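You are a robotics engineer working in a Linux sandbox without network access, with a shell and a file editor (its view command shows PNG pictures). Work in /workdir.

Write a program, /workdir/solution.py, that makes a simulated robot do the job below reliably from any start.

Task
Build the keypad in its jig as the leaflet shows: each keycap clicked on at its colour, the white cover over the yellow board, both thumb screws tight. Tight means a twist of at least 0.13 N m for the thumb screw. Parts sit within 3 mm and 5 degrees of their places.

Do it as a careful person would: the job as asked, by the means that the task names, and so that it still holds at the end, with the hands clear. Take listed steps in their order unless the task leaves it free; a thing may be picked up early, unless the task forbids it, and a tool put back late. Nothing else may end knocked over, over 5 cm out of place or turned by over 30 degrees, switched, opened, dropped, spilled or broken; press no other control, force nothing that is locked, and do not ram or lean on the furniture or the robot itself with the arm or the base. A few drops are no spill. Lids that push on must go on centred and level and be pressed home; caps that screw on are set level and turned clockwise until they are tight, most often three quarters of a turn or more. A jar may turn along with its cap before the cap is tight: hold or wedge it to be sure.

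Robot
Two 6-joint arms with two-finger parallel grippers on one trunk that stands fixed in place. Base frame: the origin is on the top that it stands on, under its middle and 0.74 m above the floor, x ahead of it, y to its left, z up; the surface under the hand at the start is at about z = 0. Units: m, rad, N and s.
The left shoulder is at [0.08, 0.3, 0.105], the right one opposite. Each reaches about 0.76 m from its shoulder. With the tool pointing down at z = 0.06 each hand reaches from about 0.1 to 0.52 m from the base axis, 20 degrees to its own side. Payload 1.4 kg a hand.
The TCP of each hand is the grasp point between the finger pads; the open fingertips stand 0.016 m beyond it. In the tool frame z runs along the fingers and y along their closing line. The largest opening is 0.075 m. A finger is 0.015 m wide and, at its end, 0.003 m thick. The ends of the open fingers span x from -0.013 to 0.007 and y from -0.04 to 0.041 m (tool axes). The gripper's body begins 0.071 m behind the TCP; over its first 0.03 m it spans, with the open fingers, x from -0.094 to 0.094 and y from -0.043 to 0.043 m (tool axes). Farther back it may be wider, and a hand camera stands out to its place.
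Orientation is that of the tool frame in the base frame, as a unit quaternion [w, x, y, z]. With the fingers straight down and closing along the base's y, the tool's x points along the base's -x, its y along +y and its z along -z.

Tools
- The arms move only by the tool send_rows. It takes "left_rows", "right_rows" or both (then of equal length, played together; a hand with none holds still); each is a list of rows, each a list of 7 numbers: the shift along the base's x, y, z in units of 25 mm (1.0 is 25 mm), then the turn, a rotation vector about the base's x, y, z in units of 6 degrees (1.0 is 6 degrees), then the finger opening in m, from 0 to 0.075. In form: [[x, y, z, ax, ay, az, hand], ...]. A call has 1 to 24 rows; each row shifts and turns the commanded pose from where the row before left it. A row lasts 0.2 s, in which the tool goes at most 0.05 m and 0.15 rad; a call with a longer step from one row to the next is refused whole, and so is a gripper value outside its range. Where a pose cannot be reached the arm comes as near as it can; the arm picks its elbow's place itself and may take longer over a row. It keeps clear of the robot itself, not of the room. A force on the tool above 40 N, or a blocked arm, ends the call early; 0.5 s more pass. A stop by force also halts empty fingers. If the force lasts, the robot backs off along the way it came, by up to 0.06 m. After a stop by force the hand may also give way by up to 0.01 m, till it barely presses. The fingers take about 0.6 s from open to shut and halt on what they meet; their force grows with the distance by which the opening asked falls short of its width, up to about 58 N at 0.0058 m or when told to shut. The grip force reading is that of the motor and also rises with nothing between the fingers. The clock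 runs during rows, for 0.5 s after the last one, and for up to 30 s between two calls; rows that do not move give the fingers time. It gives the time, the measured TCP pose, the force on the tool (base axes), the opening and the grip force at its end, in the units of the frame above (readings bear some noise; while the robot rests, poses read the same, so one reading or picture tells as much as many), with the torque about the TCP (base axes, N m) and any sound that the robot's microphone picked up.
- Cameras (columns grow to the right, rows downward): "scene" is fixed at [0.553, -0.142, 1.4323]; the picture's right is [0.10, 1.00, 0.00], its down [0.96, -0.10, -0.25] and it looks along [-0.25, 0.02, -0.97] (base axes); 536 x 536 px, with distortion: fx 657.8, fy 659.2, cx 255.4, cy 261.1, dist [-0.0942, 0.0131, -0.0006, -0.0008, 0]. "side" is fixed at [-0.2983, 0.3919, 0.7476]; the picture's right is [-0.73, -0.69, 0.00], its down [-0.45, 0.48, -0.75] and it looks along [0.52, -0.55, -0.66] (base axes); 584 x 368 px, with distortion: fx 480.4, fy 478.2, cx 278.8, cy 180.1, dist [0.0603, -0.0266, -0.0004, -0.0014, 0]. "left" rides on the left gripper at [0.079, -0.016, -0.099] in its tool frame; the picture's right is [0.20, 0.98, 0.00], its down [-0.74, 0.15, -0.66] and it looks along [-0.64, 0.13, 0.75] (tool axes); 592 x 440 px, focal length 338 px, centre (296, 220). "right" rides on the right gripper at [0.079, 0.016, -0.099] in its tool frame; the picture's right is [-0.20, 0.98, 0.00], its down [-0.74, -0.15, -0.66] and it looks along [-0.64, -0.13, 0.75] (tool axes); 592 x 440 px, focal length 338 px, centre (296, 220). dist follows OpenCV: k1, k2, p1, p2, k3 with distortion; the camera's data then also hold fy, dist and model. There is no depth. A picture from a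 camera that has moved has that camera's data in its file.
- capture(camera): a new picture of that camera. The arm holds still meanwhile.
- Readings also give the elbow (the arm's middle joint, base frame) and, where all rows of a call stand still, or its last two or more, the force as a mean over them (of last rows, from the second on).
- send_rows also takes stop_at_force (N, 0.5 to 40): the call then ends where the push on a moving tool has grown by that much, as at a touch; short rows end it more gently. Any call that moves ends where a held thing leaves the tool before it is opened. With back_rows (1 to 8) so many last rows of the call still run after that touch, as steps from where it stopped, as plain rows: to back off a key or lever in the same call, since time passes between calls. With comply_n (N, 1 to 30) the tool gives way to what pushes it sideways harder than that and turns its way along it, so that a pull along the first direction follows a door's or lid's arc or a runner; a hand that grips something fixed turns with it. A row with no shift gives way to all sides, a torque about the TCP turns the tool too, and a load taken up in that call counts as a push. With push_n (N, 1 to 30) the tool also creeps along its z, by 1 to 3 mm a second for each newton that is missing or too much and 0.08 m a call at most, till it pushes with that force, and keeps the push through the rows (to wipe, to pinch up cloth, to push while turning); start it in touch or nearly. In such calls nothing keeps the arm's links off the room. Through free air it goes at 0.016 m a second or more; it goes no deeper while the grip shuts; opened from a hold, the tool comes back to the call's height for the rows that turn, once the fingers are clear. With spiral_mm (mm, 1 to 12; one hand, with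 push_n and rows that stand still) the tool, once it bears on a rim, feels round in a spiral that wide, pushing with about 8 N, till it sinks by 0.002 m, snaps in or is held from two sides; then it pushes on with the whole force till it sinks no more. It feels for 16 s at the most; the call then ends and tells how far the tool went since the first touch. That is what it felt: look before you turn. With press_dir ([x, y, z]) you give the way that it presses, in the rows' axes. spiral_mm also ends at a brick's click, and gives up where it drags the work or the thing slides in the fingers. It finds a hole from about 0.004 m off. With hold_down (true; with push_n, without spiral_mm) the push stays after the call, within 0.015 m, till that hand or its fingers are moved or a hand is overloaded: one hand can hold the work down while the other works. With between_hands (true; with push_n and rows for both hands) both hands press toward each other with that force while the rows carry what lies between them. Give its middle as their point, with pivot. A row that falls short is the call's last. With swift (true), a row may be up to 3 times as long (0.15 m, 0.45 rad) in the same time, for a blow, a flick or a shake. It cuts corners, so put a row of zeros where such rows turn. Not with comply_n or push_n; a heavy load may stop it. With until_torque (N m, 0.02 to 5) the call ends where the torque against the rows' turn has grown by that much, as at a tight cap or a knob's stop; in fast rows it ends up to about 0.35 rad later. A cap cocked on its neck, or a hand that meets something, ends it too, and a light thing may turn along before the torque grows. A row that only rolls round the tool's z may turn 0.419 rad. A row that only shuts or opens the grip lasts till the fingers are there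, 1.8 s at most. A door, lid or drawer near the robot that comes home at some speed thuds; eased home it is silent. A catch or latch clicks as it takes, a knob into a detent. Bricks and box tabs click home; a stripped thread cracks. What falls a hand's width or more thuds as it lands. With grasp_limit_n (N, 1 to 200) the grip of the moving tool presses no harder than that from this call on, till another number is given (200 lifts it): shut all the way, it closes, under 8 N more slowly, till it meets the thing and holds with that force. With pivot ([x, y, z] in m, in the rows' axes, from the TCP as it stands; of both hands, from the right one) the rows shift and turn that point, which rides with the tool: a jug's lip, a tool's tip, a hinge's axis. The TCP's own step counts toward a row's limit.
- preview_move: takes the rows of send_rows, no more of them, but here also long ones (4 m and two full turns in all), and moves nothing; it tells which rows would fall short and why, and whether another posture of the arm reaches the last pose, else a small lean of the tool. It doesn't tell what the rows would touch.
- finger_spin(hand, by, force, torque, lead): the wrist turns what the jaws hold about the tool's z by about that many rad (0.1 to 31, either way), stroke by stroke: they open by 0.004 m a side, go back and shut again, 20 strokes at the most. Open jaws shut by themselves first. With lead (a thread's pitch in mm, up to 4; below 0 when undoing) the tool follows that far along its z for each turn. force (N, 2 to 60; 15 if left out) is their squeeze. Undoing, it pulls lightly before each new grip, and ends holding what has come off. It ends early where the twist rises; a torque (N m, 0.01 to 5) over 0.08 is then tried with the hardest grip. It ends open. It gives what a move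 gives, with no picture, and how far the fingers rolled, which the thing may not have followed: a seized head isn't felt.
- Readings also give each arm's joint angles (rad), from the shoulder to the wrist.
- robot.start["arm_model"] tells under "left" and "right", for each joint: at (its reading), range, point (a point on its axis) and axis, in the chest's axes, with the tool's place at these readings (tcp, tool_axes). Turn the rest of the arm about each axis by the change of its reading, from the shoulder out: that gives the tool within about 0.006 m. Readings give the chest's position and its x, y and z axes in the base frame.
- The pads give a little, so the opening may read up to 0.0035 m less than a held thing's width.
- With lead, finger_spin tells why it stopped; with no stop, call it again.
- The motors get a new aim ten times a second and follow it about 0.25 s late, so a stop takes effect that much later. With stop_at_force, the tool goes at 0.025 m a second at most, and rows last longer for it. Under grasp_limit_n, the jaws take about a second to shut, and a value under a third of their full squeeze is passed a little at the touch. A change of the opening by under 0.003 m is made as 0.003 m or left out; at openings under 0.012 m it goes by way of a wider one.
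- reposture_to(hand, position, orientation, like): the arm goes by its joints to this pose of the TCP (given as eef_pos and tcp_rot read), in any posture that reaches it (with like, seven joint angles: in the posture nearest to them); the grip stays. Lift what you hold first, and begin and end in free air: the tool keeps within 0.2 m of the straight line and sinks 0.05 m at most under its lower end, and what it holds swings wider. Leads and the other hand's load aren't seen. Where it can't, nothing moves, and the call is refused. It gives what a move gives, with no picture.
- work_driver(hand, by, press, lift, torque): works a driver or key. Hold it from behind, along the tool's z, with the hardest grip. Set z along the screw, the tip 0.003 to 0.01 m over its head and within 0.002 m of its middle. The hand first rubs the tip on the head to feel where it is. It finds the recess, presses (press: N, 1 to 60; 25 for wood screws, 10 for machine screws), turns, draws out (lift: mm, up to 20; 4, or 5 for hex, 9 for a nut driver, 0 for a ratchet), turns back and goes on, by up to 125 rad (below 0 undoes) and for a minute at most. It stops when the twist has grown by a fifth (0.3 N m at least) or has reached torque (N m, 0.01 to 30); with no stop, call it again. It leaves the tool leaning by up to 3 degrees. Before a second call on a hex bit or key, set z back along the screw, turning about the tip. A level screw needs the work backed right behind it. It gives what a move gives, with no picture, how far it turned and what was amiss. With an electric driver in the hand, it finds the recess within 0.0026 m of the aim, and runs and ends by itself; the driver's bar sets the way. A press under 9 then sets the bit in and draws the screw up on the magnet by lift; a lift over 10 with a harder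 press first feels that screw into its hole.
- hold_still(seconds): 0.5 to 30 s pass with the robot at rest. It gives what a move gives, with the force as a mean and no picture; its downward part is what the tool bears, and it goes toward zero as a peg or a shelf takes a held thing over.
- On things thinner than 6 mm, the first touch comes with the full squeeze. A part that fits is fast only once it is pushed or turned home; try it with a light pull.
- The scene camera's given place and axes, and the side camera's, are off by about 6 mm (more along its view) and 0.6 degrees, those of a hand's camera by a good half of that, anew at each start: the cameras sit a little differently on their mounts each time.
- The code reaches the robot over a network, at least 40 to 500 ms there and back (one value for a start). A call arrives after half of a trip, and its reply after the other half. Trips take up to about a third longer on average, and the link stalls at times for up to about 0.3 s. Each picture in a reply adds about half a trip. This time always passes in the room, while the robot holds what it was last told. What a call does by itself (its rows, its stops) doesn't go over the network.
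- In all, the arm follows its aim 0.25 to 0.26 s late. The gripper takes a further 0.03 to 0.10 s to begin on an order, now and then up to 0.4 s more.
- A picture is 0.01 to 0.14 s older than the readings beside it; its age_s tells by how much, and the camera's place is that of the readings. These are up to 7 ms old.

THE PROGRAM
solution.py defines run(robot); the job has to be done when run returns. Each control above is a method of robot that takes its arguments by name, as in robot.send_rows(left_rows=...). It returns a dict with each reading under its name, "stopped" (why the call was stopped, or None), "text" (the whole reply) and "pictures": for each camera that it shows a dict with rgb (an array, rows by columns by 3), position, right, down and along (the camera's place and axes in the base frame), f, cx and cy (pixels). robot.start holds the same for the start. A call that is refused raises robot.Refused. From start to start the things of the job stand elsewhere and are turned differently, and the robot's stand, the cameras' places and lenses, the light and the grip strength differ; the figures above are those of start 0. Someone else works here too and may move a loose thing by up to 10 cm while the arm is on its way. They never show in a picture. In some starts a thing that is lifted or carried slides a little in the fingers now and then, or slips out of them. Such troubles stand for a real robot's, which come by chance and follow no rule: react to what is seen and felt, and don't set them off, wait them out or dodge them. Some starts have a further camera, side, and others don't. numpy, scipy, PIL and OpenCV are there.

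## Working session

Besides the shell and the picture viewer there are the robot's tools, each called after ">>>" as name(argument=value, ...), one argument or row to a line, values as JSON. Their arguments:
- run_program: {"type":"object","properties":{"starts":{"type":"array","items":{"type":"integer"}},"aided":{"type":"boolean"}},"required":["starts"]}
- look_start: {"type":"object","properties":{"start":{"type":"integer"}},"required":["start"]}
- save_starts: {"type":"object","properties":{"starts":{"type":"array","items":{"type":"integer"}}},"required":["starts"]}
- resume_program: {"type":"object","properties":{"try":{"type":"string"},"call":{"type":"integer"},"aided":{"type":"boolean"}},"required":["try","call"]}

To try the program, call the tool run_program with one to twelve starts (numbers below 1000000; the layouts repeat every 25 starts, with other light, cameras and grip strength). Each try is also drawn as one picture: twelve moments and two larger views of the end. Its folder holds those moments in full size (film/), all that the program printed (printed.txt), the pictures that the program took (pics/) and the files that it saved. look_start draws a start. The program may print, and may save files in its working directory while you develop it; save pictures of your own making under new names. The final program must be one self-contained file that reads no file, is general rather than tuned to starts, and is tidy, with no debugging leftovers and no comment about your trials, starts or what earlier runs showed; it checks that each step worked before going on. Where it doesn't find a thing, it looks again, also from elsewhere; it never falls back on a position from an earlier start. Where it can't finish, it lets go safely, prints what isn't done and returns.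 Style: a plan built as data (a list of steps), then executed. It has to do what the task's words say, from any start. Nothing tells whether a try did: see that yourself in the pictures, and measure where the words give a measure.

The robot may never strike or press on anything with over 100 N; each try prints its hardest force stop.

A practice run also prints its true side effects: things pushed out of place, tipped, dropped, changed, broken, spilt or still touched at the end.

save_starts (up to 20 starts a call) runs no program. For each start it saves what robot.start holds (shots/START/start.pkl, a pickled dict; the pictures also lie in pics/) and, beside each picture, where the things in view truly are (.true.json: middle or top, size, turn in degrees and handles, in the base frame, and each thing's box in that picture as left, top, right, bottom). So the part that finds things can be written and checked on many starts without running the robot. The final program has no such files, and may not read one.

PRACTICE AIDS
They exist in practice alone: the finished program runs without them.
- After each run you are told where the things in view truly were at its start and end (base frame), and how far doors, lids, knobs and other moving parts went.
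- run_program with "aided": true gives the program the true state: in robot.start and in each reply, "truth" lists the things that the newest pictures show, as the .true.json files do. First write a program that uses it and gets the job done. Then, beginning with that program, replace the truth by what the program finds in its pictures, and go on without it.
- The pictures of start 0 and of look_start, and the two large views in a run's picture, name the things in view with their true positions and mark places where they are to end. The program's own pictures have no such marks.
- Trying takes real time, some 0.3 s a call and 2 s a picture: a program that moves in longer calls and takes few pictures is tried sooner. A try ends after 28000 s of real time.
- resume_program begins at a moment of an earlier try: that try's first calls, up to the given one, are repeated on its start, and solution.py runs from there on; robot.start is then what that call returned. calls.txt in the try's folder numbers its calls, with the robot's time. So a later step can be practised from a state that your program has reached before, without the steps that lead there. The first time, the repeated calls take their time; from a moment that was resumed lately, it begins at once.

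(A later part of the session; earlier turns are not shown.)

```bash
cd /workdir; cat src/70_world.py src/72_search.py
```

```text
# ---------------------------------------------------------------- what is known of the table

class Thing:
    """A part: at pose T on the table, or at pose grip in the tool frame of its holder."""

    def __init__(self, kind, T, doubt):
        self.kind, self.T, self.doubt, self.holder, self.grip, self.fitted = kind, T, doubt, None, None, False

    def correct(self, step):
        self.T = nudged(self.T, step)

    @property
    def place(self):
        return self.holder.T @ self.grip if self.holder else self.T


def fit_noise(view, shape, T):
    """The covariance of a fit's errors that more edge points would not average out."""
    pixel = norm(T[:3, 3]) / view.focal[0]
    blur = 0.5 * pixel / shape.span
    return block_diag(np.eye(3) * (0.0001 + 0.3 * pixel) ** 2 + np.outer(T[:3, 3], T[:3, 3]) * blur ** 2,
                      np.eye(3) * (0.0015 + blur) ** 2)


class World:
    """One Kalman filter over the flaws of the arms and cameras and the poses of the things."""

    def __init__(self, eyes):
        self.cov, self.slots, self.things = np.zeros((0, 0)), {}, []
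        for eye in eyes:
            self.enrol(eye)

    def enrol(self, member):
        self.slots[member] = np.arange(len(member.doubt)) + len(self.cov)
        self.cov = block_diag(self.cov, np.diag(member.doubt ** 2))

    def add(self, kind, T, doubt):
        thing = Thing(kind, T, doubt)
        self.enrol(thing)
        self.things.append(thing)
        return thing

    def forget(self, thing):
        self.things.remove(thing)
        del self.slots[thing]
        kept = np.concatenate(list(self.slots.values()))
        self.cov = self.cov[np.ix_(kept, kept)]
        self.slots = {member: np.searchsorted(kept, slots) for member, slots in self.slots.items()}

    def of(self, kind):
        return [thing for thing in self.things if thing.kind is kind]

    def fade(self, slots, share, doubt):
        """Keep only a share of what was learnt about these states, and add doubt."""
        self.cov[slots] *= share
        self.cov[:, slots] *= share
        self.cov[slots, slots] += doubt ** 2

    def relocate(self, thing, T, doubt):
        thing.T = T
        self.fade(self.slots[thing], 0.0, doubt)

    def loosen(self, thing, doubt):
        self.fade(self.slots[thing], 1.0, doubt)

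    def camera(self, view):
        return view.eye.frames(view.joints)[-1] @ view.eye.mount

    def scene(self, view, without=None):
        """The things as shapes in the camera's axes."""
        into = inverse(self.camera(view))
        return [(thing.kind.shape, inverse(view.eye.mount) @ thing.grip if thing.holder is view.eye else into @ thing.place)
                for thing in self.things if thing is not without]

    def wander(self, view):
        arm = view.eye
        if view.joints is not None and view.joints is not arm.last_seen:
            share = np.exp(-0.05 - norm(view.joints - arm.last_seen) / 0.4)
            arm.error[-1] *= share
            self.fade(self.slots[arm][-6:], share, arm.doubt[-6:] * np.sqrt(1 - share ** 2))
            arm.last_seen = view.joints

    def match(self, view, thing, T, cov):
        """Fit the thing near pose T in the camera's axes, where cov tells how far off that may be."""
        shape, others, scale = thing.kind.shape, self.scene(view, thing), view.focal[0] / max(norm(T[:3, 3]), 0.1)
        sideways = np.eye(3) - np.outer(unit(T[:3, 3]), unit(T[:3, 3]))
        slide = np.sqrt(np.linalg.eigvalsh(sideways @ cov[:3, :3] @ sideways)[-1])
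        reach = 2.5 * scale * np.hypot(slide, 0.5 * shape.radius * np.sqrt(np.trace(cov[3:, 3:])))
        rough = best_shifts(view, shape, T, int(min(reach, 50)), others)[0] if reach > 9 else T
        found = fit(view, shape, rough, np.linalg.inv(cov), others, (8, 5, 3, 2, 2) if reach > 5 else (5, 3, 2, 2), T)
        step = difference(found.T, T)
        if step @ np.linalg.solve(cov, step) > 36 or found.count < 12:
            found.score = 0.0
        return found

    def observe(self, view, thing, least=0.5):
        """Correct all beliefs by where the view shows the thing, if it does; gives the fit."""
        self.wander(view)
        camera = self.camera(view)
        T, H = inverse(camera) @ thing.T, np.zeros((6, len(self.cov)))
        H[:, self.slots[thing]] = np.eye(6)
        H[:, self.slots[view.eye]] = -np.hstack([lever(thing.T[:3, 3] - F[:3, 3]) @ both(F[:3, :3])
                                                 for F in view.eye.frames(view.joints)])
        H = both(camera[:3, :3].T) @ H
        link = self.cov @ H.T
        cov = H @ link + fit_noise(view, thing.kind.shape, T)
        found = self.match(view, thing, T, cov)
        if found.score >= least:
            step = link @ np.linalg.solve(cov, difference(found.T, T))
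            for member, slots in self.slots.items():
                member.correct(step[slots])
            self.cov -= link @ found.information @ np.linalg.solve(np.eye(6) + cov @ found.information, link.T)
            self.cov = (self.cov + self.cov.T) / 2
        return found

    def observe_held(self, view, thing, slip, least=0.5):
        """Correct the grip by where the view shows the held thing; slip is its doubt along, across and up the pads."""
        into, up = inverse(view.eye.mount), unit(thing.grip[:3, 2] * (1, 0, 1))
        pads = into[:3, :3] @ np.array([np.cross((0, 1, 0), up), (0, 1, 0), up]).T
        axes = lever(into[:3, :3] @ (thing.grip[:3, 3] - (0, 0, 0.012))) @ both(pads) * slip
        T = into @ thing.grip
        cov = axes @ axes.T + fit_noise(view, thing.kind.shape, T)
        found = self.match(view, thing, T, cov)
        if found.score >= least:
            thing.grip = view.eye.mount @ nudged(T, axes @ axes.T @ np.linalg.solve(cov, difference(found.T, T)))
        return found

# ---------------------------------------------------------------- finding things on the table

CELL = 0.003
CELLS = np.stack(np.meshgrid(np.arange(-0.48, 0.75, CELL), np.arange(-0.81, 0.81, CELL), indexing="ij"), -1)
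WOOD = tone(np.array(COLOURS["wood"]))


def closeness(hues, hue, width):
    return np.exp(-0.5 * (norm(hues - hue, axis=-1) / width) ** 2)


def table_hue(world, views):
    """The commonest warm hue that one camera shows just in front of the robot."""
    points, hues = np.mgrid[0.08:0.4:0.01, -0.4:0.4:0.01, 0:1].reshape(3, -1).T, []
    for view in views:
        pixels = view.pixels(apply(inverse(world.camera(view)), points))
        hues.append(tone(view.sample(pixels))[view.shows(pixels), 1:])
    hues, hue = np.vstack(hues), WOOD[1:]
    for width in (0.12, 0.08, 0.06, 0.04, 0.03, 0.02, 0.02):
        hue = np.average(hues, 0, closeness(hues, hue, width) + 1e-12)
    return hue


def contrast(view):
    """The picture's tones, less those of the bare table nearby."""
    tones = view.tones()
    few, near = tones[::4, ::4], np.r_[0, view.eye.hue]
    for _ in range(3):
        bare = (closeness(few[..., 1:], near[..., 1:], 0.03) * view.free[::4, ::4] + 1e-9)[..., None]
        usual = np.r_[(few[..., :1] * bare).sum() / bare.sum(), view.eye.hue]
        near = (cv2.GaussianBlur(few * bare, (0, 0), 9) + 0.02 * usual) / (cv2.GaussianBlur(bare, (0, 0), 9)[..., None] + 0.02)
    return np.float32(tones - cv2.resize(near, tones.shape[1::-1]))


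def slide(image, kernel):
    return cv2.filter2D(image, -1, kernel, borderType=cv2.BORDER_CONSTANT)


def detail(image):
    return image - cv2.GaussianBlur(image, (0, 0), 2.0, borderType=cv2.BORDER_CONSTANT)


def spun(image, degrees):
    return cv2.warpAffine(image, cv2.getRotationMatrix2D(((len(image) - 1) / 2,) * 2, degrees, 1), image.shape[:2])


def peaks(scores, cells, most, apart):
    """The best places in score maps, given as (degrees, map), as (score, pose)."""
    best, angle = np.zeros(cells.shape[:2], np.float32), np.zeros(cells.shape[:2])
    for degrees, score in scores:
        angle[score > best] = np.radians(degrees)
        best = np.maximum(best, score)
    for _ in range(most):
        cell = np.unravel_index(best.argmax(), best.shape)
        yield float(best[cell]), flat(*cells[cell], angle[cell])
        best[norm(cells - cells[cell], axis=-1) < apart] = 0


def template(shape, palette, step, rim):
    """The contrast that the shape shows from above, and the cells that it and a rim of table cover."""
    size = step * int((shape.span + rim) / CELL / step + 1)
    steps = np.arange(-size, size + 1) * CELL
    points = np.stack(np.meshgrid(steps, steps, [0.0], indexing="ij"), -1).reshape(-1, 3)
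    material = shape.cast(100 * UP, unit(points - 100 * UP))[1].reshape(len(steps), -1)
    tones = np.float32((tone(palette[material]) - WOOD) * (material >= 0)[..., None])
    around = np.float32(cv2.distanceTransform(np.uint8(material < 0), cv2.DIST_L2, 3) * CELL <= rim)
    return cv2.GaussianBlur(tones, (0, 0), 0.7 * step)[::step, ::step].copy(), around[::step, ::step].copy()


class Overhead:
    """What some views show on a level plane, cell by cell, and where any of them sees the bare table."""

    def __init__(self, world, views, level, allowed=True):
        points = np.dstack([CELLS, np.full(CELLS.shape[:2], level)]).astype(np.float32)
        total, self.bare = np.zeros(CELLS.shape[:2] + (7,), np.float32), np.zeros(CELLS.shape[:2], np.float32)
        for view in views:
            camera = world.camera(view)
            seen = apply(inverse(camera).astype(np.float32), points)
            pixels, far = view.pixels(seen).astype(np.float32), norm(seen, axis=-1)
            shown = view.shows(pixels) & (seen[..., 2] > 0) & (camera[2, 3] > 0.3 * far)
            for leaflet in world.of(LEAFLET):
                into = inverse(leaflet.T) @ camera
                shown[shown] = LEAFLET.shape.cast(into[:3, 3], unit(seen[shown]) @ into[:3, :3].T)[1] < 0
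            values, far = cv2.remap(contrast(view), pixels, None, cv2.INTER_LINEAR)[shown], far[shown, None]
            total[shown] += np.c_[values, values ** 2, far ** 0] * (view.focal[0] / 1000) ** 2 * camera[2, 3] ** 3 / far ** 5
            self.bare[shown] = np.maximum(self.bare[shown], closeness(values[:, 1:], 0, 0.035))
        self.allowed = allowed & np.ones(self.bare.shape, bool)
        self.layers = total / (total[..., 6:] + 0.02) * self.allowed[..., None]
        for x, y, length, width in FEET:
            self.layers[(abs(CELLS - (x, y)) < (length / 2, width / 2)).all(-1)] = 0

    def table(self):
        """The corners of the table top, as far as it is seen."""
        solid = cv2.morphologyEx(np.uint8(self.bare > 0.5), cv2.MORPH_OPEN, np.ones((7, 7)))
        _, patches = cv2.connectedComponents(cv2.dilate(solid, np.ones((11, 11))))
        cells = CELLS[(patches == np.bincount(patches[solid > 0]).argmax()) & (solid > 0)]
        return cells[ConvexHull(cells).vertices]

    def leaflet(self, jig):
        """Where, near the jig, the leaflet's front foot best follows an edge of the bare table, as (score, pose)."""
        x, y = np.meshgrid(*[np.arange(-42, 43) * 2 * CELL] * 2, indexing="ij")
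        inside, front = (abs(x) < 0.21) & (abs(y) < 0.0965), (abs(x) < 0.228) & (abs(y + 0.085) < 0.03)
        kernel = np.float32(sum(weight * part / part.sum() for weight, part in
                                ((1, front & ~inside), (-0.7, front & inside), (-0.5, inside))))
        beside = abs((CELLS - jig.T[:2, 3]) @ jig.T[:2, :2])
        bare, near = cv2.pyrDown(np.maximum(self.bare, (beside < (0.155, 0.055)).all(-1))), norm(beside[::2, ::2], axis=-1) < 0.36
        scores = ((degrees, slide(bare, spun(kernel, degrees)) * near) for degrees in range(0, 360, 2))
        return next(peaks(scores, CELLS[::2, ::2], 1, 0.0))

    def places(self, kind):
        """Where it looks most like this kind of thing, as (likeness, pose)."""
        layers, step = (self.layers, 1) if kind.round else (cv2.pyrDown(self.layers), 2)
        looks = [template(kind.shape, palette, step, 0.006 if kind.round else 0.012) for palette in kind.shape.palettes]
        if kind is BOARD:  # Glare comes and goes on it; its fine pattern stays.
            pattern, looks = detail(layers[..., :3]), [(detail(tones), around) for tones, around in looks]
            layers = np.dstack([pattern, pattern ** 2, layers[..., 6]])
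        care = np.float32([0.1 if len(looks) > 1 else 1, 1, 1])
        allowed = self.allowed & (cv2.blur(self.bare, (19, 19) if kind.round else (61, 61)) > (0.42 if kind.round else 0.15))

        def score(degrees, tones, around):
            expected = spun(tones, degrees)
            power = expected ** 2 @ care
            return degrees, 2 * sum(slide(layers[..., c], expected[..., c] * care[c]) for c in range(3)) / (
                slide(layers[..., 3:6] @ care, spun(around, degrees)) + slide(layers[..., 6], 0.7 * power)
                + 0.3 * power.sum()) * allowed[::step, ::step]

        scores = (score(degrees, *look) for degrees in range(0, 1 if kind.round else 360, 5) for look in looks)
        return peaks(scores, CELLS[::step, ::step], 8 if kind.round else 6, max(0.02, 0.25 * kind.shape.radius))


def best_views(world, views, thing):
    """The views that show some of the thing, those that show it whole and large first."""
    def merit(view):
        points = apply(inverse(world.camera(view)) @ thing.T, thing.kind.shape.points[::5])
        share = (view.shows(view.pixels(points)) & (points[:, 2] > 0)).mean()
        return share ** 2 * np.sqrt(view.focal[0] / norm(points.mean(0))) * (share > 0.1)

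    merits = {view: merit(view) for view in views}
    return sorted((view for view in views if merits[view] > 0), key=merits.get, reverse=True)


def evidence(world, views, thing):
    """How well the best views bear out that the thing is where it is believed to be."""
    fits = (world.observe(view, thing, least=np.inf) for view in best_views(world, views, thing))
    scores = sorted(islice((found.score for found in fits if found.sought >= 12), 3), reverse=True)[:2]
    return float(np.mean(scores)) * (1.0 if len(scores) > 1 else 0.9) if scores else 0.0


def gland_evidence(world, views, T):
    """How much the spot where a case at T has its cable gland differs from the table on both sides of it."""
    spots = np.array([(x, y + side, 0.008) for side in (0, -0.013, 0.013) for x in (0.126, 0.129, 0.132) for y in (-0.002, 0, 0.002)])
    total, weights = 0.04, 0.5
    for view in views:
        points = apply(inverse(world.camera(view)) @ T, spots)
        pixels = view.pixels(points)
        clear = (view.shows(pixels) & (points[:, 2] > 0) & np.isinf(render(world.scene(view), unit(points))[0])).reshape(3, -1)
        tones = tone(view.sample(pixels)).reshape(3, -1, 3)
        gaps = [norm((tones[0, clear[0]] - np.median(tones[n, clear[n]], 0)) * (0.3, 1, 1), axis=1).sum() for n in (1, 2) if clear[n].any()]
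        if gaps:
            sharpness = (view.focal[0] / norm(points[0]) / 1000) ** 2
            total, weights = total + sharpness * min(gaps), weights + sharpness * clear[0].sum()
    return total / weights


def standing(world, kind, T):
    """The poses that a thing found at about T may have."""
    if kind is SCREW:
        holes = [block.T @ flat(0.022 * end, 0, 0, 0.004) for block in world.of(BLOCK) for end in ENDS]
        return [hole for hole in holes if norm(hole[:2, 3] - T[:2, 3]) < 0.016] or [T]
    return [T @ flat(0, 0, yaw, 0.013 * (kind is BOARD)) for yaw in ((0, np.pi) if kind in (JIG, BOARD, COVER) else (0,))]


def occupied(world, kind, T):
    """Whether a known thing is where one of this kind seems to be."""
    return any(thing.kind.shape.distance(apply(inverse(thing.T), T[None, :3, 3] * (1, 1, 0)) * (1, 1, 0) + 0.002 * UP)
               < 0.004 + 0.008 * thing.kind.round for thing in world.things
               if not thing.holder and (kind, thing.kind) not in ((SCREW, BLOCK), (BOARD, REST)))


def search(world, views, wanted, allowed):
    """Add to the world those of the wanted kinds, one for each mention, that the views show in the allowed cells."""
    wanted, candidates, doubtful = list(wanted), [], []
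    for level in sorted({kind.level for kind in wanted}):
        overhead = Overhead(world, views, level, allowed)
        for kind in dict.fromkeys(kind for kind in wanted if kind.level == level):
            candidates += [(score, kind, T) for score, T in overhead.places(kind) if score > 0.25]
    candidates += [(0.8, SCREW, block.T @ flat(0.022 * end, 0)) for block in world.of(BLOCK) for end in ENDS]
    for queue, least in ((candidates, 0.75), (doubtful, 0.55)):
        for score, kind, T in sorted(queue, key=lambda candidate: -candidate[0] - (not candidate[1].round)):
            if kind not in wanted or occupied(world, kind, T):
                continue
            rough = doubt(4, 0.2, 0.05, 0.01) if kind.round else doubt(20 if kind is JIG else 7, 0.2, 0.05, 4)
            thing, tried = world.add(kind, T, rough), []
            for thing.T in standing(world, kind, T):
                tried.append((evidence(world, views, thing), thing.T))
            proof, thing.T = max(tried, key=lambda trial: trial[0])
            if proof < least:
                world.forget(thing)
                doubtful += [(proof, kind, T)] * (queue is candidates and proof >= 0.55)
                continue
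            wanted.remove(kind)
            shown = best_views(world, views, thing)
            for view in shown:
                world.observe(view, thing)
            if kind is CASE:
                thing.T = max(thing.T, thing.T @ flat(0, 0, np.pi), key=lambda T: gland_evidence(world, shown, T))
    return wanted


def within(corners, points):
    """How far points lie inside the convex outline of these corners."""
    planes = ConvexHull(corners).equations
    return -(points[..., :2] @ planes[:, :2].T + planes[:, 2]).max(-1)
```

```bash
cd /workdir; cat src/74_planner.py
```

```text
# ---------------------------------------------------------------- planning

BULK = {n: Shape([(corners, "finger") for corners in solids], 25.0) for n, solids in LINK_SOLIDS.items()}
MAST = Shape([(corners, "finger") for corners in POLE], 99.0)
TIP, SPARE, WIDE = 0.016, 0.009, 0.016
DETOUR = 2.5
LEANS = np.radians([0, 10, -10, 20, -20, 28, -28, 36, -36])
SPINS = np.array([flat(0, 0, yaw) for yaw in np.radians(np.arange(0, 360, 15))])
SPOTS = np.mgrid[-0.2:0.5:0.03, -0.57:0.6:0.03].reshape(2, -1).T


@lru_cache(None)
def finger_points(millimetres):
    fingers = Shape(finger_solids(millimetres), 10.0)
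    return np.unique(np.vstack([fingers.corners, fingers.points]), axis=0)


def holds(kind):
    """The ways to hold a thing, as (cost, the tool's pose in the thing's frame); the tool leans about its closing line."""
    places = [(0, 0)] if kind.round else product((0, np.pi), (0, 0.03, -0.03, 0.055, -0.055))
    for (yaw, along), lean in product(places, LEANS):
        tips = flat(along, 0, yaw, kind.tips + 0.005 * abs(np.sin(lean)))
        yield (lean / 0.3) ** 2 + (along / 0.045) ** 2, tips @ pose(rotation=turn((0, -lean, 0)) @ DOWN) @ pose((0, 0, -TIP))


def above(kind, T):
    """The pose from which the tool goes down to pose T on such a thing."""
    return shifted(T, UP * max(0.025 if kind.round else 0.035, 0.048 + TIP - T[2, 3]))


def strain(joints):
    """The cost of being near the joints' limits or far round with the wrist."""
    return np.maximum(0, 1 - slack(joints) / 0.14) ** 2 * 3 + 0.05 * joints[..., 5] ** 2


class Room:
    """What one arm has to keep clear of while the other is parked."""

    def __init__(self, world, arm, other, walls):
        self.arm, self.walls = arm, ConvexHull(walls).equations
        self.things = [(thing, inverse(thing.T)) for thing in world.things if not thing.holder]
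        self.robot = [(BULK[n], inverse(T)) for n, T in enumerate(other.frames(other.parked)) if n in BULK]

    def gaps(self, joints, opening, load=np.zeros((0, 3)), without=None):
        """How far the arm, with a load's points in its tool frame, is from itself, the table and each other obstacle."""
        frames = self.arm.frames(joints)
        fingers, body, load = (apply(frames[-1], p) for p in (finger_points(round(opening / MM)), BULK[6].points, load))
        hand = np.vstack([fingers, body, load])
        whole = np.vstack([hand] + [apply(frames[n], BULK[n].points) for n in (2, 3, 4)])
        low = whole[whole[:, 2] < 0.1]

        def gap(shape, into, points):
            return shape.distance(apply(into, points)).min(initial=1.0)

        return np.array([
            min(gap(BULK[n], inverse(frames[n]), hand) + 0.025 for n in (0, 2)),
            min(3 * fingers[:, 2].min(), body[:, 2].min() - 0.004, load[:, 2].min(initial=1.0)),
            min(gap(BULK[n], inverse(frames[n]), load) for n in (0, 2)),
            -(whole[:, :2] @ self.walls[:, :2].T + self.walls[:, 2]).max(),
            MAST.distance(whole).min() - 0.005,
            min(gap(shape, into, whole[::2]) for shape, into in self.robot) - 0.03,
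            *(gap(LEAFLET.shape, into, whole) - 0.008 if thing.kind is LEAFLET else gap(thing.kind.shape, into, low)
              for thing, into in self.things if thing is not without)])

    def poses(self, kind, T, hold):
        """The tool's poses in this hold on such a thing at T, with a first guess at the cost of each."""
        poses = T[..., None, :, :] @ SPINS[:None if kind.round else 1] @ hold
        raised = poses + (above(kind, poses.reshape(-1, 4, 4)[0]) - poses.reshape(-1, 4, 4)[0])
        return poses, np.maximum(*(strain(joints_for(self.arm.side, each)) for each in (poses, raised)))

    def cost(self, thing, T, opening):
        """The cost of coming down to pose T on the thing; infinite where that can't be done."""
        joints = np.array([self.arm.joints_at(each, 2) for each in (T, above(thing.kind, T))])
        if slack(joints).min() < 0.035 or any(abs(joints[0] - refused).max() < 0.1 for refused in self.arm.refused):
            return np.inf
        gaps = np.minimum(*(self.gaps(each, opening, without=thing) for each in joints))
        crowding = np.maximum(0, 1 - gaps / np.r_[0.05, np.full(len(gaps) - 1, 0.01)]) ** 2
        return strain(joints).max() + 3 * crowding.sum() if gaps.min() > 0.001 else np.inf

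    def stance(self, thing, T, hold):
        """The best pose of the tool in this hold on the thing at T, as (cost, pose)."""
        poses, guesses = self.poses(thing.kind, T, hold)
        best = np.inf, None
        for n in np.argsort(guesses):
            if guesses[n] > min(best[0] - 0.1, 5):
                break
            cost = self.cost(thing, poses[n], thing.kind.width + SPARE)
            best = (cost, poses[n]) if cost < best[0] else best
        return best

    def raised(self, joints, height):
        """The joints with the tool lifted to that height, and drawn in as far as that takes."""
        posture = posture_of(self.arm.side, link_frames(self.arm.side, joints)[-1])
        for inward in np.arange(0, 0.15, 0.005):
            lifted = joints_for(self.arm.side, pose_of(self.arm.side, posture + (0, -inward, max(0, height - posture[2]), 0, 0, 0)))
            if slack(lifted) > 0.03:
                return lifted
        return joints

    def detours(self, start, goal):
        """Lists of joint angles to pass on the way, the plainest first."""
        yield []
        for height in (0.08, 0.1, 0.125, 0.15):
            yield [self.raised(start, height), self.raised(goal, height)]
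        random = np.random.default_rng(0)
        for attempt in range(120):
            ends = [self.raised(joints, height) for height in [random.uniform(0.09, 0.15)] for joints in (start, goal)]
            swing, roll = ends[0][[0, 5]] + random.uniform(-0.2, 1.2, 2) * (ends[1] - ends[0])[[0, 5]] + random.normal(0, 0.2, 2)
            postures = [(swing, random.uniform(0.2, 0.42), random.uniform(0.1, 0.15), np.pi, 0, each)
                        for each in ([roll] if attempt % 2 else [start[5], goal[5]])]
            middle = [joints_for(self.arm.side, pose_of(self.arm.side, posture)) for posture in postures]
            if slack(np.array(middle)).min() > 0.03:
                yield [ends[0], *middle, ends[1]]

    def route(self, start, goal, opening, load=np.zeros((0, 3)), without=None):
        """The joint angles to pass from start to goal, or None where there is no clear way."""
        ends = np.minimum(*(self.gaps(joints, opening, load, without) for joints in (start, goal)))
        least = np.minimum(np.r_[0.03, np.full(len(ends) - 1, 0.012)], ends - 0.001)

        def clear(a, b):
            count = int(abs(b - a) @ (0.45, 0.3, 0.3, 0.2, 0.2, 0.15) / 0.03) + 1
            shares = np.random.default_rng(0).permutation(count) + 1
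            return all((self.gaps(a + (b - a) * share / count, opening, load, without) >= least).all() for share in shares)

        for detour in self.detours(start, goal):
            stops = [start, *detour, goal]
            if all(clear(a, b) for a, b in zip(stops, stops[1:])):
                return stops[1:]


def load_points(kind, grip):
    return apply(grip, kind.shape.points[::len(kind.shape.points) // (60 if kind.round else 400)])


@dataclass
class Grasp:
    """One arm's hold on a thing at one place."""
    cost: float
    room: Room
    hold: np.ndarray
    T: np.ndarray


def grasps(ways, thing, T):
    """Those of the ways, given as (cost, room, hold), in which the thing at T can be held; the best first."""
    found = []
    for cost, room, hold in sorted(ways, key=lambda way: way[0]):
        more, stance = room.stance(thing, T, hold)
        if more < np.inf:
            found.append(Grasp(cost + more, room, hold, stance))
    return sorted(found, key=lambda grasp: grasp.cost)


def ways_of(found):
    return [(grasp.cost, grasp.room, grasp.hold) for grasp in found]


def footprints(things, rim=0.0):
    """The cells that these things cover, with a rim."""
    cells = np.zeros(CELLS.shape[:2], np.uint8)
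    for thing in things:
        outline = cv2.convexHull(np.int32((apply(thing.T, thing.kind.shape.corners)[:, :2] - CELLS[0, 0])[:, ::-1] / CELL))
        cv2.fillConvexPoly(cells, outline, 1)
        cv2.polylines(cells, [outline], True, 1, 1 + int(2 * rim / CELL))
    return cells > 0


def free_spots(world, thing, table, bare):
    """Poses on the table where the thing would lie clear of everything, with the cost of what is near."""
    free = bare & (within(table, CELLS) > 0.03) & ~footprints(other for other in world.things if other is not thing and not other.holder)
    room = cv2.distanceTransform(np.uint8(free), cv2.DIST_L2, 5) * CELL
    spots = np.array([flat(x, y) for x, y in SPOTS])[:, None] @ SPINS[:1 if thing.kind.round else None]
    spots = spots.reshape(-1, 4, 4)
    length = np.ptp(thing.kind.shape.corners[:, 0]) - thing.kind.width
    spine = np.array([(along, 0, 0, 1) for along in np.linspace(-0.5, 0.5, 9) * (length + 0.03 * (not thing.kind.round))])
    cells = np.clip(np.int32(((spots @ spine.T)[:, :2] - CELLS[0, 0, :, None]) / CELL).transpose(1, 0, 2), 0,
                    np.array(room.shape)[:, None, None] - 1)
    margin = room[cells[0], cells[1]].min(1) - thing.kind.width / 2
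    return spots[margin > 0.01], 3 * np.maximum(0, 1 - margin[margin > 0.01] / 0.04) ** 2


def relays(thing, takes, gives, spots, costs):
    """Ways by a spot where one grasp ends and the next begins, as (cost, take, spot, grasp there)."""
    def guess(found):
        return np.min([grasp.cost + grasp.room.poses(thing.kind, spots, grasp.hold)[1].min(-1) for grasp in found], 0)

    takes, gives = ([grasp for n, grasp in enumerate(found) if sum(g.room is grasp.room for g in found[:n]) < 6]
                    for found in (takes, gives))
    guesses, options = costs + guess(takes) + guess(gives), []
    for n in np.argsort(guesses)[:12]:
        if len(options) >= 3 and guesses[n] > min(option[0] for option in options) - 0.3:
            break
        puts, regrasps = (grasps(ways_of(found), thing, spots[n]) for found in (takes, gives))
        for put in puts[:2] * bool(regrasps):
            take = next(take for take in takes if take.hold is put.hold and take.room is put.room)
            options.append((costs[n] + put.cost + regrasps[0].cost, take, spots[n], put))
    return options


def plan_move(rooms, thing, goal, spots):
    """The next leg in bringing a thing to its goal, as (grasp that takes it, where it goes, grasp there)."""
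    ways = [(cost, room, hold) for cost, hold in holds(thing.kind) for room in rooms]
    if thing.holder:
        takes = [Grasp(0.0, next(room for room in rooms if room.arm is thing.holder), inverse(thing.grip), None)]
    else:
        takes = grasps(ways, thing, thing.T)
    options = [(put.cost, take, goal, put) for take in takes for put in grasps(ways_of([take]), thing, goal)]

    def best(options):
        for _, take, place, put in sorted(options, key=lambda option: option[0])[:8]:
            arm = take.room.arm
            start = arm.joints if thing.holder else arm.joints_at(above(thing.kind, take.T))
            if take.room.route(start, arm.joints_at(above(thing.kind, put.T)), thing.kind.width,
                               load_points(thing.kind, inverse(take.hold)), thing):
                return take, place, put

    leg = best(option for option in options if option[0] < DETOUR + (not thing.holder) * takes[0].cost + 2 * bool(thing.holder))
    if not leg and takes:
        gives = grasps(ways, thing, goal)
        if gives:
            options += [(cost + DETOUR, *rest) for cost, *rest in relays(thing, takes, gives, *spots())]
        leg = best(options)
    if not leg:
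        raise Trouble(f"there is no way to bring the {thing.kind.name} to its place")
    return leg
```

```bash
cd /workdir; cat src/80_job.py
```

```text
# ---------------------------------------------------------------- the job

SLIP = np.r_[0.001, 0.0003, 0.0003, np.radians([0.3, 1.0, 0.3])]
NARROW, TOUCH = 0.004, 8
PARTS = [CASE, BOARD, COVER, SCREW, SCREW] + [CAPS[colour] for colour, _, _ in KEYS]
RINGS = [(0.2, 0.15, 0.0), (0.22, 0.1, 0.25), (0.3, 0.15, 0.0)]
PECKS = np.array([(0, 0), (0, 0), (1, 0), (-1, 0), (0, 1), (0, -1), (0, 0), (2, 0), (-2, 0), (1, 1.5), (-1, -1.5),
                  (1, -1.5), (-1, 1.5)]) * MM


@dataclass
class Site:
    """Where a part goes on its base, how far above that it sticks if it misses the way in, and the push that seats it."""
    base: Kind
    at: np.ndarray
    ledge: float = 0.0
    force: float = TOUCH


def lookout(arm, swing, radius=0.19, height=0.15, pitch=0.0):
    """Joint readings for looking at the table; the swing, in degrees, counts outward."""
    return joints_for(arm.side, pose_of(arm.side, (np.radians(swing) * SIDES[arm.side], radius, height, np.pi + pitch, 0, 0)))


def misfit(thing, T):
    """How far the thing's ends are from where pose T puts them: across, and up."""
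    ends = [(0.0 if thing.kind.round else 0.09 * end, 0, 0) for end in ENDS]
    offsets = apply(thing.place, ends) - apply(T, ends)
    return norm(offsets[:, :2], axis=1).max(), offsets[:, 2].max()


class Job:
    def __init__(self, robot):
        self.robot = robot
        self.arms = [Arm(robot, side) for side in SIDES]
        self.overview = FixedCamera(robot, "scene", self.arms)
        self.world = World([*self.arms, self.overview])
        self.table, self.bare, self.unsure = None, None, False
        self.bulk = np.vstack([apply(T, BULK[n].corners)[:, :2] for arm in self.arms
                               for n, T in enumerate(arm.frames(arm.joints)) if n in BULK] + [(-0.25, -0.3), (-0.25, 0.3)])

    def place(self, site):
        return self.world.of(site.base)[0].T @ site.at

    # ------------------------------------------------ getting about

    def room(self, arm):
        """Beyond the table's edge there may be a wall, except behind the robot and where it stood at the start."""
        return Room(self.world, arm, self.other(arm), np.vstack([self.table, self.bulk]))

    def other(self, arm):
        return self.arms[arm is self.arms[0]]

    def travel(self, arm, joints, then=()):
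        """Go to these joint readings by a clear way, if the robot can also go on to the readings in then."""
        self.park(self.other(arm))
        load = [load_points(arm.held.kind, arm.held.grip), arm.held] if arm.held else []
        stops = self.room(arm).route(arm.joints, joints, max(arm.opening, arm.width), *load)
        if not stops or not arm.accepts([*stops, *then]):
            arm.refused += then
            raise Refusal(f"the {arm.side} arm has no clear way")
        arm.away = True
        for stop in stops:
            arm.go(stop)

    def park(self, arm):
        if arm.away:
            self.travel(arm, arm.parked)
            arm.away = False

    def approach(self, arm, kind, T):
        """Go to above tool pose T."""
        self.travel(arm, arm.joints_at(above(kind, T)), [arm.joints_at(T)])

    # ------------------------------------------------ looking

    def survey(self):
        """Look over the table with both hands, find the jig and the parts, and park the arms."""
        world, pictures = self.world, self.robot.start["pictures"]
        views = [self.overview.view_of(pictures["scene"])]
        for arm in self.arms:
            arm.calibrate(pictures[arm.side])
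            views.append(arm.view_of(pictures[arm.side]))
        for arm in self.arms:
            arm.opening = NARROW
            arm.go(lookout(arm, np.degrees(arm.joints[0]) * SIDES[arm.side]))
        for arm in self.arms:
            for swing, radius in ((-82, 0.21), (-58, 0.19), (-30, 0.19), (0, 0.19)):
                arm.go(lookout(arm, swing, radius))
                views.append(arm.capture())
            arm.parked = arm.joints
        for eye in (*self.arms, self.overview):
            eye.hue = table_hue(world, [view for view in views if view.eye is eye])
        self.table = Overhead(world, views, 0).table()
        for arm in self.arms:
            for swing in range(10, 60, 10):
                if self.room(arm).gaps(lookout(arm, swing), 0.03).min() < 0.012:
                    break
                arm.parked = lookout(arm, swing)
            arm.go(arm.parked)
            views.append(arm.capture())
        views.append(self.overview.capture())
        self.table = Overhead(world, views, 0).table()
        if search(world, views, [JIG], within(self.table, CELLS) > 0.02):
            raise Trouble("the jig is not to be seen")
        overhead = Overhead(world, views, 0)
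        self.table = overhead.table()
        world.add(LEAFLET, overhead.leaflet(world.of(JIG)[0])[1], doubt(5, 0.2, 0.05, 1))
        if not self.take_stock(views):
            self.seek(RINGS[1:], views)
        return True

    def missing(self):
        return list((Counter(PARTS) - Counter(thing.kind for thing in self.world.things)).elements())

    def take_stock(self, views):
        """Find the missing parts in these views, and the free table; tells whether all parts are accounted for."""
        world, missing = self.world, self.missing()
        large = [kind for kind in missing if not kind.round] + [BLOCK] * (SCREW in missing and not world.of(BLOCK))
        for wanted in (large, [kind for kind in missing if kind.round]):
            search(world, views, wanted, within(self.table, CELLS) > 0.02)
        for board in world.of(BOARD) * (BOARD in missing):
            world.add(REST, flat(*board.T[:2, 3], heading(board.T)), doubt(1, 0.2, 0.05, 1))
        self.bare = (Overhead(world, views, 0).bare > 0.6) | footprints(world.things, 0.02)
        return not self.missing()

    def seek(self, rings=RINGS, views=()):
        """Look over the table again, from more and more places, until all loose things are accounted for."""
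        world, views = self.world, list(views)
        for ring in rings:
            for arm in self.arms:
                arm.opening = 0.0 if arm.held else NARROW
                for joints in (lookout(arm, swing, *ring) for swing in (-82, -56, -28, 0, 25, 50)):
                    if self.room(arm).gaps(joints, 0.03).min() > 0.012:
                        with suppress(Refusal):
                            self.travel(arm, joints)
                            views.append(arm.capture())
                self.park(arm)
            views.append(self.overview.capture())
            for thing in [thing for thing in world.things if thing.kind in (*PARTS, BLOCK) and not (thing.fitted or thing.holder)]:
                if evidence(world, views, thing) < 0.5:
                    world.forget(thing)
            if self.take_stock(views):
                break
        self.unsure = False

    def look(self, arm):
        """Correct the beliefs about the held thing and those near the hand by a new picture; tells which were seen."""
        world, view, seen = self.world, arm.capture(), []
        if arm.held and any(world.observe_held(view, arm.held, SLIP * more, least).score >= least
                            for more, least in ((1, 0.5), (4, 0.7), (10, 0.7))):
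            seen.append(arm.held)
        for thing in sorted(world.things, key=lambda thing: -thing.kind.shape.radius):
            near = norm(thing.T[:3, 3] - arm.T[:3, 3]) < 0.12 + thing.kind.shape.radius
            plain = thing.kind not in (LEAFLET, REST) and not (thing.fitted and thing.kind in CAPS.values())
            if near and plain and not thing.holder and world.observe(view, thing).score > 0.5:
                seen.append(thing)
        return seen

    def lose(self, thing):
        self.world.forget(thing)
        self.unsure = True

    # ------------------------------------------------ handling

    def pick(self, thing, grasp):
        arm, kind, hold = grasp.room.arm, thing.kind, inverse(thing.T) @ grasp.T
        roomy = grasp.room.gaps(arm.joints_at(grasp.T), kind.width + WIDE, without=thing).min() > 0.005
        arm.opening = kind.width + (WIDE if roomy else SPARE)
        self.approach(arm, kind, grasp.T)
        for _ in range(2):
            self.world.loosen(thing, doubt(1.5, 0, 0, 0 if kind.round else 0.7))
            if thing not in self.look(arm):
                self.lose(thing)
                raise Trouble(f"the {kind.name} is not where it was")
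            if norm(difference(above(kind, thing.T @ hold), arm.T)[:2]) < 0.004:
                break
            arm.move(above(kind, thing.T @ hold))
        T = thing.T @ hold
        if arm.lower(above(kind, T), T, TOUCH, 0.12) and arm.T[2, 3] > T[2, 3] + 0.003:
            self.unsure = True
            raise Trouble(f"the fingers met something on the way to the {kind.name}")
        if norm(difference(T, arm.T)[:3]) > 0.002:
            arm.move(T)
        arm.grip(0.0)
        if not arm.grips(kind):
            arm.grip(kind.width + SPARE)
            raise Trouble(f"the fingers missed the {kind.name}")
        thing.holder, arm.held, thing.grip = arm, thing, inverse(arm.T) @ thing.T
        thing.grip[1, 3] = 0
        arm.move(above(kind, arm.T), 0.2)
        if thing not in self.look(arm):
            arm.lower(arm.T, shifted(T, -0.005 * UP), TOUCH, 0.08)
            self.let_go(arm)
            raise Trouble(f"the {kind.name} is not seen in the fingers")

    def put(self, thing, site, grasp):
        """Bring the held thing down on the site, feeling for the way in until it is seated, and let go."""
        arm, kind = thing.holder, thing.kind
        spin = inverse(self.place(site)) @ grasp.T @ thing.grip
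        lead_in = site.ledge + 0.003

        def over(height, aside=(0, 0)):
            T = self.place(site) @ spin @ inverse(thing.grip)
            return shifted(T, UP * height + aside[0] * np.cross(T[:3, 1], UP) + aside[1] * T[:3, 1])

        self.approach(arm, kind, grasp.T)
        self.look(arm)
        for aside in PECKS:
            for _ in range(3 * bool(site.ledge)):
                arm.move(over(lead_in), 0.2)
                self.world.loosen(self.world.of(site.base)[0], doubt(0.1, 0, 0, 0.03) * (site.base is not JIG))
                self.look(arm)
                if misfit(thing, self.place(site))[0] < 0.002:
                    break
            if not site.ledge:
                arm.move(over(0.008), 0.2)
            arm.heard = ""
            if not arm.lower(over(lead_in, aside), over(-0.004 - site.force / 1500, aside), site.force, 0.03):
                arm.relax()
            if self.seated(thing, site):
                return self.let_go(arm)
        raise Trouble(f"the {kind.name} does not go home")

    def seated(self, thing, site):
        """Whether the held thing has gone home; where a small one has not, the touch tells how it sits in the fingers."""
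        arm = thing.holder
        if not thing.kind.round:
            self.look(arm)
        height = misfit(thing, self.place(site))[1]
        if not site.ledge:
            if height > 0.01:
                self.unsure = True
                raise Trouble(f"something lies where the {thing.kind.name} was to be set down")
            return True
        if "snap" in arm.heard if thing.kind in CAPS.values() else height < site.ledge / 2.5:
            return True
        if thing.kind.round:
            sight = thing.grip[:3, 3] - arm.mount[:3, 3]
            thing.grip = shifted(thing.grip, sight * np.clip((site.ledge - height) / (arm.T[2, :3] @ sight), -0.04, 0.04))
        return False

    def let_go(self, arm):
        thing, place = arm.held, arm.held.place
        thing.holder = arm.held = None
        arm.grip(thing.kind.width + SPARE)
        self.world.relocate(thing, flat(*place[:2, 3], heading(place), place[2, 3]),
                            doubt(1, 1, 0.3, 0.01 if thing.kind.round else 0.5))
        arm.move(above(thing.kind, arm.T), 0.2)

    def rest(self, thing, T):
        """Take it that the thing lies at the height of pose T."""
        self.world.relocate(thing, flat(*thing.T[:2, 3], heading(thing.T), T[2, 3]),
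                            doubt(0.7, 0.2, 0.05, 0.01 if thing.kind.round else 0.3))

    def fit(self, kind, site):
        """Do the next leg in bringing a loose part of this kind to its site; tells whether it is seated there."""
        world = self.world
        if self.unsure or all(thing.fitted for thing in world.of(kind)):
            self.seek()
        goal, loose = self.place(site), [thing for thing in world.of(kind) if not thing.fitted]
        if not loose:
            raise Trouble(f"no {kind.name} is to be seen")
        thing = min(loose, key=lambda thing: (not thing.holder, norm(thing.T[:3, 3] - goal[:3, 3])))
        take, place, put = plan_move([self.room(arm) for arm in self.arms], thing, goal,
                                     lambda: free_spots(world, thing, self.table, self.bare))
        arm = take.room.arm
        if not thing.holder:
            self.pick(thing, take)
        elif place is not goal:
            self.put(thing, Site(JIG, inverse(world.of(JIG)[0].T) @ place), put)
            self.rest(thing, place)
        elif kind in CAPS.values():
            self.put(thing, site, put)
            thing.T, thing.fitted = self.place(site), True
        else:
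            self.put(thing, site, put)
            self.look(arm)
            across, up = misfit(thing, self.place(site))
            if across < 0.0025 and up < 0.0025:
                self.rest(thing, self.place(site))
                thing.fitted = True
        return thing.fitted

    def stroke_range(self, screw):
        """The arm, and the poses of its tool, for the longest clear clockwise stroke on the screw."""
        strokes = []
        for room in map(self.room, self.arms):
            poses = screw.T @ SPINS @ shifted(next(holds(SCREW))[1], UP * 0.002)
            rolls = joints_for(room.arm.side, poses)[:, 5]
            run = []
            for n in np.argsort(rolls):
                cost = room.cost(screw, poses[n], 0.034) if -1.3 < rolls[n] < 1.45 else np.inf
                run = (run + [(cost, poses[n])])[-11:] if cost < 6 else []
                if len(run) > 2:
                    strokes.append((np.mean([cost for cost, _ in run]) + 30 / len(run), room.arm, [T for _, T in run]))
        if not strokes:
            raise Trouble("there is no room to turn the thumb screw")
        return min(strokes, key=lambda stroke: stroke[0])[1:]

    def tighten(self, kind, site):
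        """Turn the screw at this site, stroke by stroke, until two strokes running end at the full twist."""
        screw = min(self.world.of(kind), key=lambda thing: norm(thing.T[:3, 3] - self.place(site)[:3, 3]))
        arm, poses = self.stroke_range(screw)
        hold = inverse(flat(*screw.T[:2, 3], 0, screw.T[2, 3])) @ poses[0]
        angle = (len(poses) - 1) * 2 * np.pi / len(SPINS)

        def over():
            return flat(*screw.T[:2, 3], 0, self.place(site)[2, 3]) @ hold

        arm.opening = 0.034
        self.approach(arm, kind, over())
        self.look(arm)
        if arm.lower(above(kind, over()), over(), TOUCH, 0.12) and arm.T[2, 3] > over()[2, 3] + 0.003:
            raise Trouble("the fingers met something on the way to the thumb screw")
        tight = 0
        for stroke in range(int(60 / angle)):
            if stroke % 4 == 0:
                self.world.loosen(screw, doubt(0.2, 0.7, 0, 0))
                self.look(arm)
            if norm(difference(over(), arm.T)[:3]) > 0.0012:
                arm.move(over())
            tight = tight + 1 if "twist" in (arm.spin(angle) or "") else 0
            arm.opening = 0.034
            if tight == 2:
                break
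            arm.move(over(), 1.0)
        arm.grip(0.034)
        arm.move(above(kind, arm.T))
        self.world.loosen(screw, doubt(0.2, 0.7, 0, 0))
        self.look(arm)
        return tight == 2

    def clear(self):
        for arm in self.arms:
            self.park(arm)
        return True

    def recover(self):
        """After trouble: note what has been dropped, and lift the hands out of the work."""
        for arm in self.arms:
            if arm.held and not arm.grips(arm.held.kind):
                self.lose(arm.held)
                arm.held = None
            height = arm.T[2, 3]
            if arm.away and height < 0.08:
                with suppress(Trouble):
                    arm.go(self.room(arm).raised(arm.joints, min(height + 0.035, 0.085)), 0.2, True)


# Each step: what it is, the skill that does it, and the skill's arguments.
HOLES = {"first": -0.106, "second": 0.106}
PLAN = [
    ("find the parts", Job.survey, ()),
    ("set the case into the jig", Job.fit, (CASE, Site(JIG, flat(0, 0, 0, 0.008), 0.008, 14))),
    ("set the board onto its pins", Job.fit, (BOARD, Site(CASE, flat(0, 0, 0, 0.018), 0.0055, 9))),
    *((f"click on a {colour} keycap", Job.fit, (CAPS[colour], Site(BOARD, flat(x * MM, y * MM, 0, 0.0056), 0.0048, 18)))
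      for colour, x, y in KEYS),
    ("put on the cover", Job.fit, (COVER, Site(CASE, flat(0, 0, 0, 0.012), 0.0066, 10))),
    *((f"put in the {name} thumb screw", Job.fit, (SCREW, Site(COVER, flat(x, 0, 0, 0.0165), 0.0065)))
      for name, x in HOLES.items()),
    *((f"tighten the {name} thumb screw", Job.tighten, (SCREW, Site(COVER, flat(x, 0, 0, 0.013))))
      for name, x in HOLES.items()),
    ("take the hands away", Job.clear, ()),
]
```

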